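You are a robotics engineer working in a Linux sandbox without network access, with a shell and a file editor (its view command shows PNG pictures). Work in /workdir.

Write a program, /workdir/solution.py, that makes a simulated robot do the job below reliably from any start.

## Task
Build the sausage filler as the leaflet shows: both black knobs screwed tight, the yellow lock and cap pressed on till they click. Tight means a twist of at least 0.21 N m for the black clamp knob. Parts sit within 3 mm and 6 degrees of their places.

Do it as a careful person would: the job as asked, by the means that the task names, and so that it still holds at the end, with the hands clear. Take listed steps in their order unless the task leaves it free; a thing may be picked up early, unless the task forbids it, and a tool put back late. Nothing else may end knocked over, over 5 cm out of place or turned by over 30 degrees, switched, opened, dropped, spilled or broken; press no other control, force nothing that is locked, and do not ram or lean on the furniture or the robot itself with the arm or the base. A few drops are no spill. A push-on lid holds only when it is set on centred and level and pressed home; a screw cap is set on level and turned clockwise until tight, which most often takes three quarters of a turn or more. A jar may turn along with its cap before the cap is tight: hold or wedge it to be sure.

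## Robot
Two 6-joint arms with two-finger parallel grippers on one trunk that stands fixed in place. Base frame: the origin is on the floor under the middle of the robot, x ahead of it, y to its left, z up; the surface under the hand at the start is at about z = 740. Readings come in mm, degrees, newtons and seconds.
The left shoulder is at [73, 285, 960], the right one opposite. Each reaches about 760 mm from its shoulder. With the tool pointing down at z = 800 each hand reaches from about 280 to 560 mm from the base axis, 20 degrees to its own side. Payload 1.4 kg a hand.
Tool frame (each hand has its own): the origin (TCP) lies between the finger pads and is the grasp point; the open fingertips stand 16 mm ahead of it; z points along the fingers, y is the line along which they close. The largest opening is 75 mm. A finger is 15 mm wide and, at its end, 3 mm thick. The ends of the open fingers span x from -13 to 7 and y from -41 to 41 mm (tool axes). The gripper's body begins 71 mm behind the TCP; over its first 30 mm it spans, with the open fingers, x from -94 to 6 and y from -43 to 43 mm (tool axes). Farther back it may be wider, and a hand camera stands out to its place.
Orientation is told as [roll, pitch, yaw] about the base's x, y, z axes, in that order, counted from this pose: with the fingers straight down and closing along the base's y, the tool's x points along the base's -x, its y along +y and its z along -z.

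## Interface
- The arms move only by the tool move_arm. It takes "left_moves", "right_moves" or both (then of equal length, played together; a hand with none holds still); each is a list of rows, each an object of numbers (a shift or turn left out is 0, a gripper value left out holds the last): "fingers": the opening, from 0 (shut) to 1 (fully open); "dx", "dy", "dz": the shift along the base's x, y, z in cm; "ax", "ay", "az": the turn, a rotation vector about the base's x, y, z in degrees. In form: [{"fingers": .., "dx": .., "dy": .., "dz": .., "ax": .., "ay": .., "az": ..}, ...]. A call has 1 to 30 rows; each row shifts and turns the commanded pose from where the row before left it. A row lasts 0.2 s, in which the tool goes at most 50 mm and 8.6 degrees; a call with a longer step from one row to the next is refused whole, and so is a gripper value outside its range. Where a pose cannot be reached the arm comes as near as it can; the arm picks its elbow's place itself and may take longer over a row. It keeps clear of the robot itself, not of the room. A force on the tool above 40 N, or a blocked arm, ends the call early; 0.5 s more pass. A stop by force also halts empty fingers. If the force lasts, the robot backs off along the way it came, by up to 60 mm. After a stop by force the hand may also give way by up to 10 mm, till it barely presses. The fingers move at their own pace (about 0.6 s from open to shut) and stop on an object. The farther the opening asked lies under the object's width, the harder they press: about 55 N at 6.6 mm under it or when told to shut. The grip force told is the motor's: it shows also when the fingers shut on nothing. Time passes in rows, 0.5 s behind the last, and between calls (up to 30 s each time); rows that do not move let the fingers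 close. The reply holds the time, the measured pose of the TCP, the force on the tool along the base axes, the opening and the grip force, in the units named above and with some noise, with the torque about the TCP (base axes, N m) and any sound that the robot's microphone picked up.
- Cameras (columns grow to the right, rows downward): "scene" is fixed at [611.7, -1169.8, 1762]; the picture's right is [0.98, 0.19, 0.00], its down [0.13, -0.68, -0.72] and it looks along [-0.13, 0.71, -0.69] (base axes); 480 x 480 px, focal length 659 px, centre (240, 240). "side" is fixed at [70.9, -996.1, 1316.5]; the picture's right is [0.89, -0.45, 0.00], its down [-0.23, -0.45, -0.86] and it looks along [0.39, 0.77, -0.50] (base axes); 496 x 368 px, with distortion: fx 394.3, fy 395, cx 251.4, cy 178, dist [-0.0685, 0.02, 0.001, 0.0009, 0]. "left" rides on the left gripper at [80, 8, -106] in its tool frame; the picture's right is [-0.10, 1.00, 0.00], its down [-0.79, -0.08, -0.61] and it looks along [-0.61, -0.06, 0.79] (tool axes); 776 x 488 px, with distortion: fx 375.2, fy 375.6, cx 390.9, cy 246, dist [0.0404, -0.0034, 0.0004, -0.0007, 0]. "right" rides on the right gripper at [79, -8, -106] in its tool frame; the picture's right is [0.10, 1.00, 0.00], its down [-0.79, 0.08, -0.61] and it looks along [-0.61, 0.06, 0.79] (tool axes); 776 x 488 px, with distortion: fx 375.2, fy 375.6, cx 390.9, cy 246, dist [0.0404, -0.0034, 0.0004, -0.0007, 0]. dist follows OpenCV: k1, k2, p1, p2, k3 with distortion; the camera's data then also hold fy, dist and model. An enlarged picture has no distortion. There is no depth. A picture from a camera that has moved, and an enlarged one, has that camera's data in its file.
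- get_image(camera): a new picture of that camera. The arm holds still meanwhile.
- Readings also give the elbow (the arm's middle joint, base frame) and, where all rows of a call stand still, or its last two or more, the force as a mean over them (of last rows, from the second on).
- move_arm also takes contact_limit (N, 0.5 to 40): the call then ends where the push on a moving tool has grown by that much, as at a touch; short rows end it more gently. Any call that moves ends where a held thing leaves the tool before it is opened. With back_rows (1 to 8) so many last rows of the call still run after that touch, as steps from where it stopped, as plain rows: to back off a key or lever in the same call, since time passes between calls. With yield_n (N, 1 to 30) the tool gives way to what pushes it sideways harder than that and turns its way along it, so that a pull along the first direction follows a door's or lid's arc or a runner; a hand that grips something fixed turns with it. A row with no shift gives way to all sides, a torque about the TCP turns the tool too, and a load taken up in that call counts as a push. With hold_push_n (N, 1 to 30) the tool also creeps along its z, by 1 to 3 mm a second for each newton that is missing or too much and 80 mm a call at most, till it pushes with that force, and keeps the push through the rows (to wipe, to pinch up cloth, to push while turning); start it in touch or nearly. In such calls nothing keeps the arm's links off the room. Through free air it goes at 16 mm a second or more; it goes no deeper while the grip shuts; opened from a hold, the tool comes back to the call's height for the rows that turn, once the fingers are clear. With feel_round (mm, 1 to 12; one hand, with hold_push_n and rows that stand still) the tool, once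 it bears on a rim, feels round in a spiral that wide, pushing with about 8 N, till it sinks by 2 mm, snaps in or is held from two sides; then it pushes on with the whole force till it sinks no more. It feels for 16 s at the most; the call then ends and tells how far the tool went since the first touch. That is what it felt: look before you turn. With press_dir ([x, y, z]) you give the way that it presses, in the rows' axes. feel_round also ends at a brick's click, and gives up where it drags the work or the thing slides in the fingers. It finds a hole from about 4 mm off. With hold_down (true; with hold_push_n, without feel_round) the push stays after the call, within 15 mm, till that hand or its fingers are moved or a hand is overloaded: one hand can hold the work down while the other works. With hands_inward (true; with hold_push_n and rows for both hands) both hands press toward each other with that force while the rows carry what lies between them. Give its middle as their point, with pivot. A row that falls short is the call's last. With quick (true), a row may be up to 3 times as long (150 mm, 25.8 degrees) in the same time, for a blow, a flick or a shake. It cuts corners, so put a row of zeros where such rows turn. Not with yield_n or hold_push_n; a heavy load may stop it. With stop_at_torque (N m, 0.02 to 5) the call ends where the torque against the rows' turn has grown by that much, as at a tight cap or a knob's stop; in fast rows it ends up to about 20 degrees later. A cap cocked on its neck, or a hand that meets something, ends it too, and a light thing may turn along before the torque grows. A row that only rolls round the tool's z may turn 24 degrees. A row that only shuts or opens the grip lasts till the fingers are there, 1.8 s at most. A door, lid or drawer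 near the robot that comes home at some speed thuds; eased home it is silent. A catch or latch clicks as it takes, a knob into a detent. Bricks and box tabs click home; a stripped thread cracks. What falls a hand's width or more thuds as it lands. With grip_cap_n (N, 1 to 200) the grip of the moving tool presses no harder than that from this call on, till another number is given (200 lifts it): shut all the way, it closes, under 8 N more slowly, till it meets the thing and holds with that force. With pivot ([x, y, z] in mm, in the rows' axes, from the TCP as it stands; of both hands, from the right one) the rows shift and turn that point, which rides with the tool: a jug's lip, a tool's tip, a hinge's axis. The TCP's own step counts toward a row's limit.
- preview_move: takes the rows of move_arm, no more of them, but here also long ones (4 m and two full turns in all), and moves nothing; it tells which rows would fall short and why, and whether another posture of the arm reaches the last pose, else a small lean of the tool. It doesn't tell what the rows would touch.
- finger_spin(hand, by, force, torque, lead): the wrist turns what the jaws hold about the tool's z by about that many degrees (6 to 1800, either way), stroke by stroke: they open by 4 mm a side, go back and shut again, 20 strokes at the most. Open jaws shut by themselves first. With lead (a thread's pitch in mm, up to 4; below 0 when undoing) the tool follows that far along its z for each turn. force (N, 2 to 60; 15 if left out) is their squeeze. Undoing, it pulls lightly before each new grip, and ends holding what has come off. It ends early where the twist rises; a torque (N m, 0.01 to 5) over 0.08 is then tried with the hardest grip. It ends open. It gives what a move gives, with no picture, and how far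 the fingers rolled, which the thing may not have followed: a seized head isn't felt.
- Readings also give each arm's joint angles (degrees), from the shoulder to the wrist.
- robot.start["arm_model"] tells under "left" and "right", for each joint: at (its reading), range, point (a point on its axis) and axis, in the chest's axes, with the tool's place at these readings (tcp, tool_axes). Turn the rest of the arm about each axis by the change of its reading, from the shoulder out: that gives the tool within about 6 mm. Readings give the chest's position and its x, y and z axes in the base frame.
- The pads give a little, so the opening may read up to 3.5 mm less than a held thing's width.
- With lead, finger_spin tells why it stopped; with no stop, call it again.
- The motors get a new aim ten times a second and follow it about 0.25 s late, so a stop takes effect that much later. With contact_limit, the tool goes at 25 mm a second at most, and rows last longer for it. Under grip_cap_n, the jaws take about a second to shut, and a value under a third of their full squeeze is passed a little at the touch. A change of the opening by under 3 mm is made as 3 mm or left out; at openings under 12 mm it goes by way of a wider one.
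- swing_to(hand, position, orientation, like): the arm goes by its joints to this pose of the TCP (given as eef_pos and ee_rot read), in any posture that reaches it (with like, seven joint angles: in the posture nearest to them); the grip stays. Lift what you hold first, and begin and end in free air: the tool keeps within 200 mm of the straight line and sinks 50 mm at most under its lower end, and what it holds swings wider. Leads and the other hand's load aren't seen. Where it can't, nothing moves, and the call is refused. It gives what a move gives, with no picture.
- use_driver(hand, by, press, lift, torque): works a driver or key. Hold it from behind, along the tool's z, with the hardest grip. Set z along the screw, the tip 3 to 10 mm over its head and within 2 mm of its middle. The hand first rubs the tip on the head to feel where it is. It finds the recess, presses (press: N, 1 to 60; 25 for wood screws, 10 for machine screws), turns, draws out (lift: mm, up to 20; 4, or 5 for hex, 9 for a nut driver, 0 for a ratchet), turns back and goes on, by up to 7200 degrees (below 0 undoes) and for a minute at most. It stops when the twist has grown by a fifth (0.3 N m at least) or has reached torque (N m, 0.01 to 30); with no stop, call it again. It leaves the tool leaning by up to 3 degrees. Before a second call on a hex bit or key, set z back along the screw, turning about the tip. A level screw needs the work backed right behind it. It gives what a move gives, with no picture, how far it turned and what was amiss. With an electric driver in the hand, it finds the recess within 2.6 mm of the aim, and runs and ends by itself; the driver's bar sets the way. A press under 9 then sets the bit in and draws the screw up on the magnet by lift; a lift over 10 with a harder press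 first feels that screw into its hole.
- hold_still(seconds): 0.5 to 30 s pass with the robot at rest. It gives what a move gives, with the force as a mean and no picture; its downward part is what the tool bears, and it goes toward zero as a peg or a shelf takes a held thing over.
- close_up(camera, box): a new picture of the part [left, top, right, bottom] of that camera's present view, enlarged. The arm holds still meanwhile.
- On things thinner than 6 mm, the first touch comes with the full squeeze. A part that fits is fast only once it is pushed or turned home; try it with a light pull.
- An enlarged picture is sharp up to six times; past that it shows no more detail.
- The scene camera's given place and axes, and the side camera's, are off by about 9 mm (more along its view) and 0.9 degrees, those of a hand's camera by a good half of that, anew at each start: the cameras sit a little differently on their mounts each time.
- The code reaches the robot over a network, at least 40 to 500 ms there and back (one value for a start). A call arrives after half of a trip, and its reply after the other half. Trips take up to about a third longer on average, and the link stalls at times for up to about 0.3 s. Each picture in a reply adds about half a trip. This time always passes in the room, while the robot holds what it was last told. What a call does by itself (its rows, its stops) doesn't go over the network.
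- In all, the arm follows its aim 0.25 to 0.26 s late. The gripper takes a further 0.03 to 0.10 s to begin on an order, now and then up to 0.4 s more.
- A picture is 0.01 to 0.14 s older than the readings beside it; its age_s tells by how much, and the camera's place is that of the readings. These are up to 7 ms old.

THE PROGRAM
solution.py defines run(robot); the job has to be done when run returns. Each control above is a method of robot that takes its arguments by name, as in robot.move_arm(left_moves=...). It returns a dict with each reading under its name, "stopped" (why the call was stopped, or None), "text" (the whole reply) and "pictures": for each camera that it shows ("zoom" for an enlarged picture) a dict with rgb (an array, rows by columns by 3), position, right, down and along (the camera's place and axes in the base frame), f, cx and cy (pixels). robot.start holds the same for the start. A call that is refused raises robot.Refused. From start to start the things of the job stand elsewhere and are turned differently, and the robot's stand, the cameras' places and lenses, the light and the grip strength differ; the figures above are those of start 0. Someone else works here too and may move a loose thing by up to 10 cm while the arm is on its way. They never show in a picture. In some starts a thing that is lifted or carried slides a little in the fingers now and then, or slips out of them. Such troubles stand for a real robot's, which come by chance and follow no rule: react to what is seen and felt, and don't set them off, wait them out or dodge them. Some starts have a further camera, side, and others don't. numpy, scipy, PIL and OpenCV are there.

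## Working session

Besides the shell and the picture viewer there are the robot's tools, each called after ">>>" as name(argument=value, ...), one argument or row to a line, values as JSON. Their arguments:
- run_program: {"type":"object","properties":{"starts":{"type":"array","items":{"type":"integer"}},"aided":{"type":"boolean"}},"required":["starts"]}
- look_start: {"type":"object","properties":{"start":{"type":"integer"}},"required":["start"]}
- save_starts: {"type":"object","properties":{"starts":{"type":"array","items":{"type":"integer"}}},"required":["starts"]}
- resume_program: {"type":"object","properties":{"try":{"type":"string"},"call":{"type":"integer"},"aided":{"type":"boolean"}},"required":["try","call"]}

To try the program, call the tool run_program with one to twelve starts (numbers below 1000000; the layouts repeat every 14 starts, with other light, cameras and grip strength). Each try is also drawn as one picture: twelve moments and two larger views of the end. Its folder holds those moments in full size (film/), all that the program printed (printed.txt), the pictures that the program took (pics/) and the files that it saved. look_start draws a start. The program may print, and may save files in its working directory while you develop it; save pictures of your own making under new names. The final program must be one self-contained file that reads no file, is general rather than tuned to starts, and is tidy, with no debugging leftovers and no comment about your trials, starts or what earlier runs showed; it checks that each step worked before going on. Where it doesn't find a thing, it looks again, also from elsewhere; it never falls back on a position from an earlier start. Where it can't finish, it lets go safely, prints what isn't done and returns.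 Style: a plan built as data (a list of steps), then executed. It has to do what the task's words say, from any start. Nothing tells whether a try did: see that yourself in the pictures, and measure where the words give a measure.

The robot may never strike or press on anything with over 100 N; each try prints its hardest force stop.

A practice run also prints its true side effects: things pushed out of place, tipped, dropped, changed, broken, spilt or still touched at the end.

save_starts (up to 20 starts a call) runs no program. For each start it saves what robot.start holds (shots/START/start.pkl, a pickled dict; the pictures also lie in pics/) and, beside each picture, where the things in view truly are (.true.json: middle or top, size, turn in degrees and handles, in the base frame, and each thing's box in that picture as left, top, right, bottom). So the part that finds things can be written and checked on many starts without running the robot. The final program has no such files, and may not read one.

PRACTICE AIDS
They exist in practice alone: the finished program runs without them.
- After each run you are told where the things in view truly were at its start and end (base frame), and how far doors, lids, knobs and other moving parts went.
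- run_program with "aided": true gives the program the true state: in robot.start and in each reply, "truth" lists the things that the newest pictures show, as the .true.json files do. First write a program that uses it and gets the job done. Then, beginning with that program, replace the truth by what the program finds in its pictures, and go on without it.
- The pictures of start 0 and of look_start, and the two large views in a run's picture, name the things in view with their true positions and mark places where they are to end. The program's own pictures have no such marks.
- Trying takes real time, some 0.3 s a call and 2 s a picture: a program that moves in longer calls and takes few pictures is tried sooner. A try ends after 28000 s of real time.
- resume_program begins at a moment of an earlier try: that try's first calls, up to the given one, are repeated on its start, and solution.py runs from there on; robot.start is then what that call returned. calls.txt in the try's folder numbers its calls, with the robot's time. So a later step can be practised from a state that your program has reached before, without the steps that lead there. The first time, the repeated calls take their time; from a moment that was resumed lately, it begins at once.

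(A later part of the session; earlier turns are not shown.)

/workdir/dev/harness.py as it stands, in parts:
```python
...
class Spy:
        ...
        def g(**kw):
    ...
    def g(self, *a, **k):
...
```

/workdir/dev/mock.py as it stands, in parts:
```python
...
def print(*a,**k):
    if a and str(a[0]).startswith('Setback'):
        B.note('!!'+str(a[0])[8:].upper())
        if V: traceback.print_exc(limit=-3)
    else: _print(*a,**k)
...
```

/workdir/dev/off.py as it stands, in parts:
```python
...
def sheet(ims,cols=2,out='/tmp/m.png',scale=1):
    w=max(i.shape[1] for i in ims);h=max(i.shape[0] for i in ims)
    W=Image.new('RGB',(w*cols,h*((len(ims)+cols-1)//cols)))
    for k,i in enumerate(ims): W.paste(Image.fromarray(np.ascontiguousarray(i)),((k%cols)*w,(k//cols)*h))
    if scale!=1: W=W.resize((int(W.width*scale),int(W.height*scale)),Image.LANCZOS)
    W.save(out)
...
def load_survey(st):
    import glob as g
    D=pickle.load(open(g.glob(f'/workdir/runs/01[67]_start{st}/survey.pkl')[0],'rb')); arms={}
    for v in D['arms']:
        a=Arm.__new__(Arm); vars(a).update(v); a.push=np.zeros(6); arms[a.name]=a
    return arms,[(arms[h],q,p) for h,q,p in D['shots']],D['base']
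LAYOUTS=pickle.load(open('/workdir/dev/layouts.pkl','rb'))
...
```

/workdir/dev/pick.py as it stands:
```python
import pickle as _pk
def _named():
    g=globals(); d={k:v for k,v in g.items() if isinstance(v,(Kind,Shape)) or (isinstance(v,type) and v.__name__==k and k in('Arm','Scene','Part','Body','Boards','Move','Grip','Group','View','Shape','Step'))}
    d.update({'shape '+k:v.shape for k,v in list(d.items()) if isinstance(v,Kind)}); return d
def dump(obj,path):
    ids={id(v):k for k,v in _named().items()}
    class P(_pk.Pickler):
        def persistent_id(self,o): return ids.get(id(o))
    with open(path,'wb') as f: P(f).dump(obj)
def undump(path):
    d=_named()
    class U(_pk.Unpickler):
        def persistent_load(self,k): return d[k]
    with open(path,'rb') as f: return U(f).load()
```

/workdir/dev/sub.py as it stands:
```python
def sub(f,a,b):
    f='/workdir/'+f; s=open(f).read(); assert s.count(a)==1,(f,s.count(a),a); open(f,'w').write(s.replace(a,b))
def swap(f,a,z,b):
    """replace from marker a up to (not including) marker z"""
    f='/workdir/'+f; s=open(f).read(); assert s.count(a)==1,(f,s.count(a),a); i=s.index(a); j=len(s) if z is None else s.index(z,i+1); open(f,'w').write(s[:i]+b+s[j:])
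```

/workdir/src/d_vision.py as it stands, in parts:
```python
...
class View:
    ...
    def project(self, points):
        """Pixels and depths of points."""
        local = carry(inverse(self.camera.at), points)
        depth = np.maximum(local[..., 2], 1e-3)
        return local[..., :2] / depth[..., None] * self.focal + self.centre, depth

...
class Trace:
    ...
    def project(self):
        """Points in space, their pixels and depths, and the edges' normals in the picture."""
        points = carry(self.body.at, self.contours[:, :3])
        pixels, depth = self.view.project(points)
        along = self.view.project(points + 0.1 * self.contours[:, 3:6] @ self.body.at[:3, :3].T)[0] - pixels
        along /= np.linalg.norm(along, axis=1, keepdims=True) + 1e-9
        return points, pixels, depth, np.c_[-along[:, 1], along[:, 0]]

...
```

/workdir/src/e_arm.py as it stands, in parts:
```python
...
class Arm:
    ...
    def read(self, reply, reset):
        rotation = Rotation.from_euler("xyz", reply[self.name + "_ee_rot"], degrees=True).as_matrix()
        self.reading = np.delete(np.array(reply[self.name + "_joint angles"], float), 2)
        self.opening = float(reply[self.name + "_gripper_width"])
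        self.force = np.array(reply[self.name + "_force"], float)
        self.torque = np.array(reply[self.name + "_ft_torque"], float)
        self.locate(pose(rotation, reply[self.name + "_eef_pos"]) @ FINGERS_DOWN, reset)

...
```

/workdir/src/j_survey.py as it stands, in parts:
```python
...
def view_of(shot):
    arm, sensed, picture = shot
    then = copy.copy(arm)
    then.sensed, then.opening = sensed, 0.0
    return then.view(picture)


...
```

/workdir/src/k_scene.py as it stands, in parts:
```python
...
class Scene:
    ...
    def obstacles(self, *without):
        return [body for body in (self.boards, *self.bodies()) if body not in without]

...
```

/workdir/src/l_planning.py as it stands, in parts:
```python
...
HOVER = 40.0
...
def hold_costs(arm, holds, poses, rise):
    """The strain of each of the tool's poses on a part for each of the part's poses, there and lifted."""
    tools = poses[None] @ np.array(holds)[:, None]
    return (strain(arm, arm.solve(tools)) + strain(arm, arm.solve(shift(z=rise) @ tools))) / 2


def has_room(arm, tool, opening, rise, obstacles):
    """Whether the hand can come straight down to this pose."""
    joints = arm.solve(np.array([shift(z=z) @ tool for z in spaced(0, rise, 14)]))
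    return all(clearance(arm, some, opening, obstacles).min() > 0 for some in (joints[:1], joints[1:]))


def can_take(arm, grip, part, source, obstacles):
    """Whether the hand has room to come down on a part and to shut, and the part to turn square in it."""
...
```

```bash
cd /workdir && sed -n 62,115p dev/off.py; cat dev/diag.py
```

```text
def load_survey(st):
    import glob as g
    D=pickle.load(open(g.glob(f'/workdir/runs/01[67]_start{st}/survey.pkl')[0],'rb')); arms={}
    for v in D['arms']:
        a=Arm.__new__(Arm); vars(a).update(v); a.push=np.zeros(6); arms[a.name]=a
    return arms,[(arms[h],q,p) for h,q,p in D['shots']],D['base']
LAYOUTS=pickle.load(open('/workdir/dev/layouts.pkl','rb'))
def nameof(t):
    if hasattr(t,'kind'): return t.kind.name
    for k,v in globals().items():
        if v is getattr(t,'shape',0): return k
    return type(t).__name__
def why(arm,joints,opening,obstacles,load=None):
    own = hand_skin(opening) if load is None else np.vstack([hand_skin(opening), load])
    L=link_points(arm,joints); P=np.vstack([carry(arm.tools(joints),own),L]); rest=np.r_[np.zeros(len(own)-len(HAND_MARGINS)),np.full(len(L),LINK_RADIUS+5)]
    R=[(t.gaps(P)-np.r_[HAND_MARGINS,rest],nameof(t)) for t in (Body(STAND,np.eye(4)),*obstacles)]+[(P[:,2]-TABLE-np.r_[TABLE_MARGINS,rest],'table')]
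    g,n=min(R,key=lambda r:r[0].min()); k=g.argmin()
    return '%s %.1f at %s'%(n,g[k],own[k].round() if k<len(own) else 'link%d'%(k-len(own)))
import collections
def why_take(arms,S,part,rough=True,n=6):
    C=collections.Counter()
    for arm in arms:
        grips=[g for g in part.kind.grips if rough or not g.rough]; src=part.at@part.kind.symmetry
        H=hold_costs(arm,grips,src,HOVER)
        for g,h in zip(grips,H):
            for k in np.flatnonzero(np.isfinite(h)):
                T=src[k]@g.tool
                if has_room(arm,T,g.opening,HOVER,S.obstacles()): C[arm.name,'ok','rough'*g.rough]+=1
                else:
                    J=arm.solve(np.array([shift(z=z)@T for z in spaced(0,HOVER,14)])); j=clearance(arm,J,g.opening,S.obstacles()).argmin()
                    C[arm.name,why(arm,J[j],g.opening,S.obstacles()).rsplit(' at',1)[0].rsplit(' ',1)[0]]+=1
    return C.most_common(12)
def why_seat(arms,S,part,seat,rise):
    C=collections.Counter()
    for arm in arms:
        grips=[g for g in part.kind.grips if not g.rough]; src=seat@part.kind.symmetry
        H=hold_costs(arm,grips,src,rise); ob=S.obstacles(part)
        for g,h in zip(grips,H):
            for k in np.flatnonzero(np.isfinite(h)):
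                T=src[k]@g.tool
                if has_room(arm,T,freed(g),rise,ob): C[arm.name,'ok',round(180-lean(T))]+=1
                else:
                    J=arm.solve(np.array([shift(z=z)@T for z in spaced(0,rise,14)])); j=clearance(arm,J,freed(g),ob).argmin()
                    C[arm.name,why(arm,J[j],freed(g),ob).rsplit(' at',1)[0].rsplit(' ',1)[0]]+=1
    return C.most_common(12)
def scatter(x,y,cols,title='',size=(420,330)):
    W,H=size; im=np.full((H,W,3),255,np.uint8); x=np.asarray(x,float); y=np.asarray(y,float)
    def ticks(v):
        lo,hi=v.min(),v.max(); hi=max(hi,lo+1e-3); s=10**np.floor(np.log10((hi-lo)/4)); s*=[k for k in (1,2,5,10) if (hi-lo)/(s*k)<=8][0]
        return np.floor(lo/s)*s,np.ceil(hi/s)*s,s
    x0,x1,xs=ticks(x); y0,y1,ys=ticks(y); X=lambda v:int(40+(v-x0)/(x1-x0)*(W-50)); Y=lambda v:int(H-22-(v-y0)/(y1-y0)*(H-40))
    for v in np.arange(x0,x1+xs/2,xs): cv2.line(im,(X(v),Y(y0)),(X(v),Y(y1)),(220,220,220)); cv2.putText(im,'%g'%round(v,3),(X(v)-10,H-6),0,.38,(0,0,0))
    for v in np.arange(y0,y1+ys/2,ys): cv2.line(im,(X(x0),Y(v)),(X(x1),Y(v)),(220,220,220)); cv2.putText(im,'%g'%round(v,3),(2,Y(v)+4),0,.38,(0,0,0))
exec(open('dev/off.py').read()); exec(open('dev/pick.py').read()); exec(open('dev/top.py').read())
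ims=[]
for arg in sys.argv[1:]:
    st,seed=map(int,(arg+':0').split(':')[:2]); arms,S,k=undump(f'/tmp/fail_{st}_{seed}.pkl'); step=PLAN[k]; ims.append(topview(S,scale=.33,title=arg))
    if step.kind is None: continue
    for p in S.loose:
        if p.kind is step.kind:
            print(arg,p.kind.name,p.middle.round(),'yaw %.0f'%bearing(p.at[:,0]),'r',[round(norm((p.middle-a.shoulder)[:2])) for a in arms])
            print('  take',why_take(arms,S,p)[:7]); print('  seat',why_seat(arms,S,p,S.base.at@shift(z=step.release)@step.seat,step.entries[0]+14)[:7])
sheet(ims,3)
```

```bash
cd /workdir && export OMP_NUM_THREADS=1 OPENBLAS_NUM_THREADS=1; python3 - <<'E'
exec(open('/workdir/dev/sub.py').read())
F='dev/off.py'
sub(F,"H=hold_costs(arm,grips,src,HOVER)","H=hold_costs(arm,[g.approach for g in grips],src,HOVER)")
sub(F,"""                T=src[k]@g.tool
                if has_room(arm,T,g.opening,HOVER,S.obstacles()): C[arm.name,'ok','rough'*g.rough]+=1""","""                T=src[k]@g.approach
                if has_room(arm,T,g.opening,HOVER,S.obstacles()): C[arm.name,'ok' if can_take(arm,g,part,src[k],S.obstacles()) else 'swing','rough'*g.rough]+=1""")
sub(F,"H=hold_costs(arm,grips,src,rise)","H=hold_costs(arm,[g.tool for g in grips],src,rise)")
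E
python3 dev/diag.py 1 3 4 5 6 12 13
```

```text
1 red bridge [ 691. -202.  761.] yaw 86 r [807, 639]
  take [(('right', 'ok', ''), 1)]
  seat [(('left', 'ok', 18), 9), (('left', 'ok', 26), 9), (('left', 'ok', 34), 9), (('left', 'ok', 41), 9), (('left', 'ok', 47), 9), (('left', 'ok', 10), 1)]
3 yellow lock [643. 173. 746.] yaw -10 r [597, 751]
  take [(('left', 'ok', 'rough'), 3)]
  seat [(('left', 'BASE'), 1), (('left', 'STAND'), 1), (('right', 'BASE'), 1), (('right', 'ok', 64), 1)]
4 red bridge [ 631. -176.  761.] yaw 108 r [743, 585]
  take [(('right', 'ok', ''), 5)]
  seat [(('left', 'ok', 18), 9), (('left', 'ok', 26), 9), (('left', 'ok', 34), 9), (('left', 'ok', 41), 9), (('left', 'ok', 47), 9), (('left', 'ok', 10), 8)]
5 washer [466. -87. 742.] yaw -0 r [561, 459]
  take [(('right', 'swing', ''), 118), (('right', 'swing', 'rough'), 51), (('left', 'swing', ''), 38), (('left', 'swing', 'rough'), 4), (('left', 'black knob'), 2), (('right', 'seed'), 1)]
  seat [(('left', 'ok', 10), 15), (('left', 'ok', 18), 15), (('left', 'ok', 26), 14), (('left', 'ok', 0), 13), (('left', 'ok', 34), 13), (('left', 'ok', 12), 12), (('left', 'ok', 41), 12)]
5 washer [466. -83. 742.] yaw -0 r [558, 460]
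  take [(('right', 'swing', ''), 117), (('right', 'swing', 'rough'), 52), (('left', 'swing', ''), 41), (('left', 'swing', 'rough'), 4), (('left', 'black knob'), 2), (('right', 'seed'), 2)]
  seat [(('left', 'ok', 10), 15), (('left', 'ok', 18), 15), (('left', 'ok', 26), 14), (('left', 'ok', 0), 13), (('left', 'ok', 34), 13), (('left', 'ok', 12), 12), (('left', 'ok', 41), 12)]
6 washer [322.  15. 742.] yaw 0 r [387, 410]
  take [(('right', 'seed'), 175), (('left', 'seed'), 172), (('right', 'STAND'), 12), (('left', 'STAND'), 11), (('left', 'BASE'), 2)]
  seat [(('left', 'ok', 26), 11), (('left', 'ok', 34), 11), (('left', 'piston'), 10), (('left', 'ok', 18), 10), (('left', 'ok', 10), 8), (('left', 'ok', 41), 7), (('left', 'ok', 47), 5)]
12 nozzle [ 712. -100.  753.] yaw 99 r [765, 682]
  take [(('right', 'BASE'), 1)]
  seat [(('right', 'BASE'), 138), (('left', 'BASE'), 45), (('right', 'ok', 18), 12), (('left', 'ok', 49), 10), (('right', 'ok', 49), 10), (('right', 'STAND'), 9), (('right', 'ok', 23), 7)]
13 nozzle [478.  -1. 822.] yaw 148 r [515, 514]
  take [(('right', 'BASE'), 74), (('left', 'BASE'), 73), (('left', 'ok', ''), 55), (('right', 'ok', ''), 39), (('left', 'barrel'), 25), (('right', 'nozzle'), 6), (('left', 'nozzle'), 3)]
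  seat [(('right', 'BASE'), 105), (('left', 'BASE'), 103), (('left', 'barrel'), 53), (('right', 'ok', 18), 8), (('left', 'ok', 18), 6), (('left', 'ok', 10), 4), (('right', 'ok', 23), 4)]
```

View /tmp/m.png

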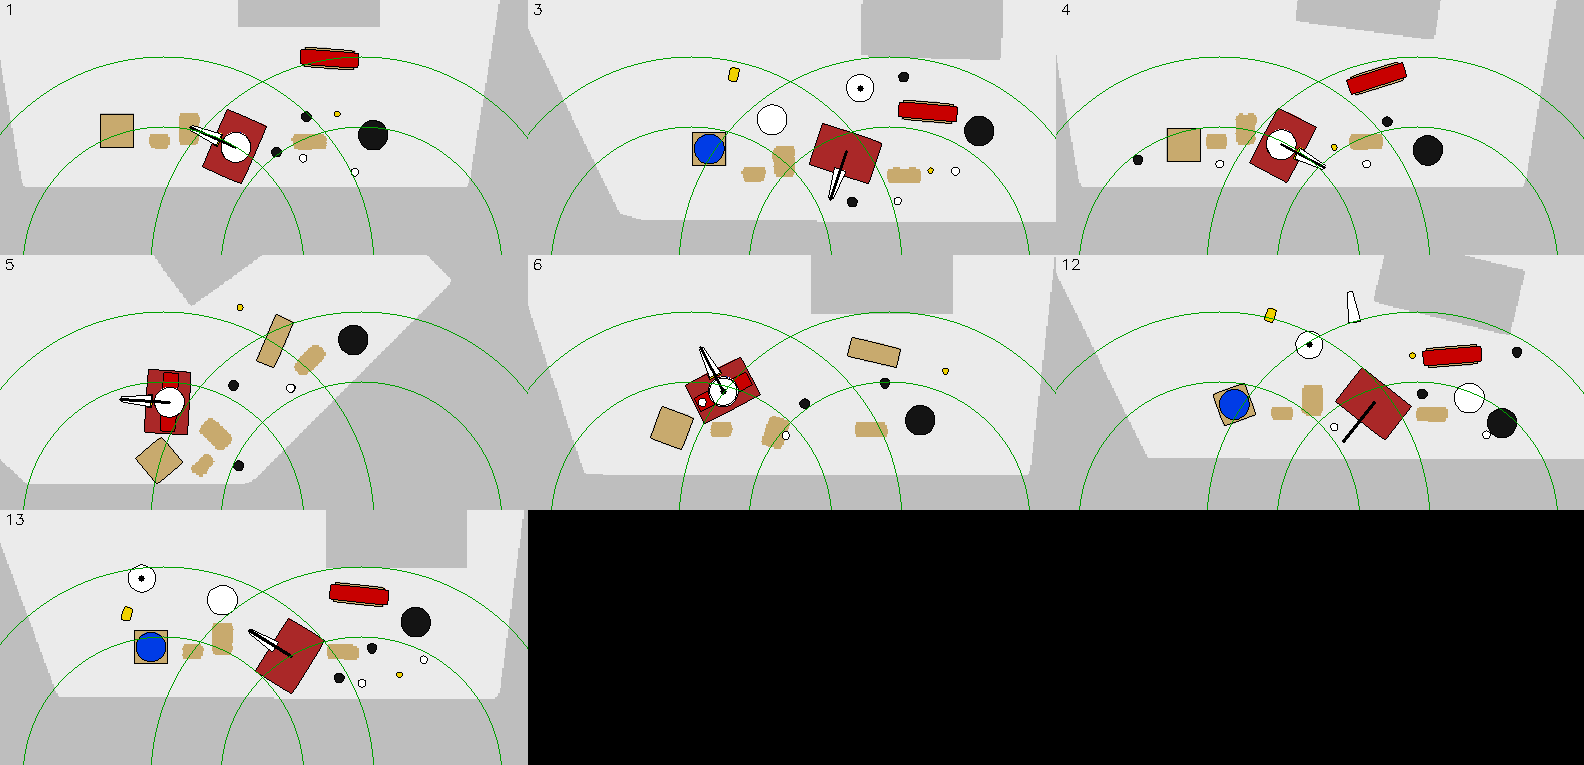

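```bash
cd /workdir && export OMP_NUM_THREADS=1 OPENBLAS_NUM_THREADS=1; cat > /tmp/a.py <<'E'
exec(open('dev/off.py').read()); exec(open('dev/pick.py').read())
ims=[]
for st in (5,6):
    L=LAYOUTS[st]; L=L if isinstance(L,list) else list(L.values())
    for t in L:
        if 'washer' in t['name'] or 'wheel' in t['name'] or 'nozzle rest' in t['name']: print(st,{k:v for k,v in t.items() if k not in('box','handles')})
    w=[t for t in L if t['name']=='nylon washer' and t.get('tilt',0)>10][0]
    arms,shots,base=load_survey(st); c=np.array(w['centre'],float); out=[]
    for sh in shots:
        sh[0].held=None
        v=view_of(sh); p,d=v.project(c[None]); u,vv=p[0]
        if 20<u<756 and 20<vv<468 and d[0]>0:
            r=int(55*375/d[0]); im=cv2.copyMakeBorder(sh[2]['rgb'],r,r,r,r,0)[int(vv):int(vv)+2*r,int(u):int(u)+2*r]
            out.append((d[0],cv2.resize(im,(260,260),interpolation=cv2.INTER_CUBIC)[::-1,::-1]))
    out=[o[1] for o in sorted(out,key=lambda o:o[0])[:5]]; ims+=out+[out[0]*0]*(5-len(out))
sheet(ims,5)
E
python3 /tmp/a.py
```

```text
5 {'name': 'nylon washer', 'centre': [464.0, -83.0, 742.0], 'size': [24.0, 24.0, 4.0], 'yaw': -53.0, 'tilt': 0, 'foot_top_z': [740.0, 744.0]}
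5 {'name': 'nylon washer', 'centre': [654.0, -292.0, 751.0], 'size': [24.0, 24.0, 4.0], 'yaw': -75.0, 'tilt': 70, 'foot_top_z': [736.0, 766.0]}
5 {'name': 'hand wheel', 'centre': [612.0, -270.0, 747.0], 'size': [90.0, 90.0, 14.0], 'yaw': -62.0, 'tilt': 0, 'foot_top_z': [740.0, 754.0]}
5 {'name': 'nozzle rest', 'centre': [325.0, 141.0, 748.0], 'size': [56.0, 90.0, 15.0], 'yaw': -45.0, 'tilt': 0, 'foot_top_z': [740.0, 755.0]}
5 {'name': 'washer rest', 'centre': [552.0, -142.0, 747.0], 'size': [96.0, 40.0, 14.0], 'yaw': -45.0, 'tilt': 0, 'foot_top_z': [740.0, 754.0]}
6 {'name': 'nylon washer', 'centre': [320.0, 13.0, 746.0], 'size': [24.0, 24.0, 4.0], 'yaw': 7.0, 'tilt': 22, 'foot_top_z': [738.0, 754.0]}
6 {'name': 'nylon washer', 'centre': [440.0, -92.0, 742.0], 'size': [24.0, 24.0, 4.0], 'yaw': -21.0, 'tilt': 0, 'foot_top_z': [740.0, 744.0]}
6 {'name': 'hand wheel', 'centre': [369.0, -391.0, 747.0], 'size': [90.0, 90.0, 14.0], 'yaw': -180.0, 'tilt': 0, 'foot_top_z': [740.0, 754.0]}
6 {'name': 'washer rest', 'centre': [340.0, -240.0, 747.0], 'size': [96.0, 40.0, 14.0], 'yaw': -90.0, 'tilt': 0, 'foot_top_z': [740.0, 754.0]}
6 {'name': 'nozzle rest', 'centre': [329.0, 45.0, 748.0], 'size': [56.0, 90.0, 15.0], 'yaw': -107.0, 'tilt': 0, 'foot_top_z': [740.0, 755.0]}
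```

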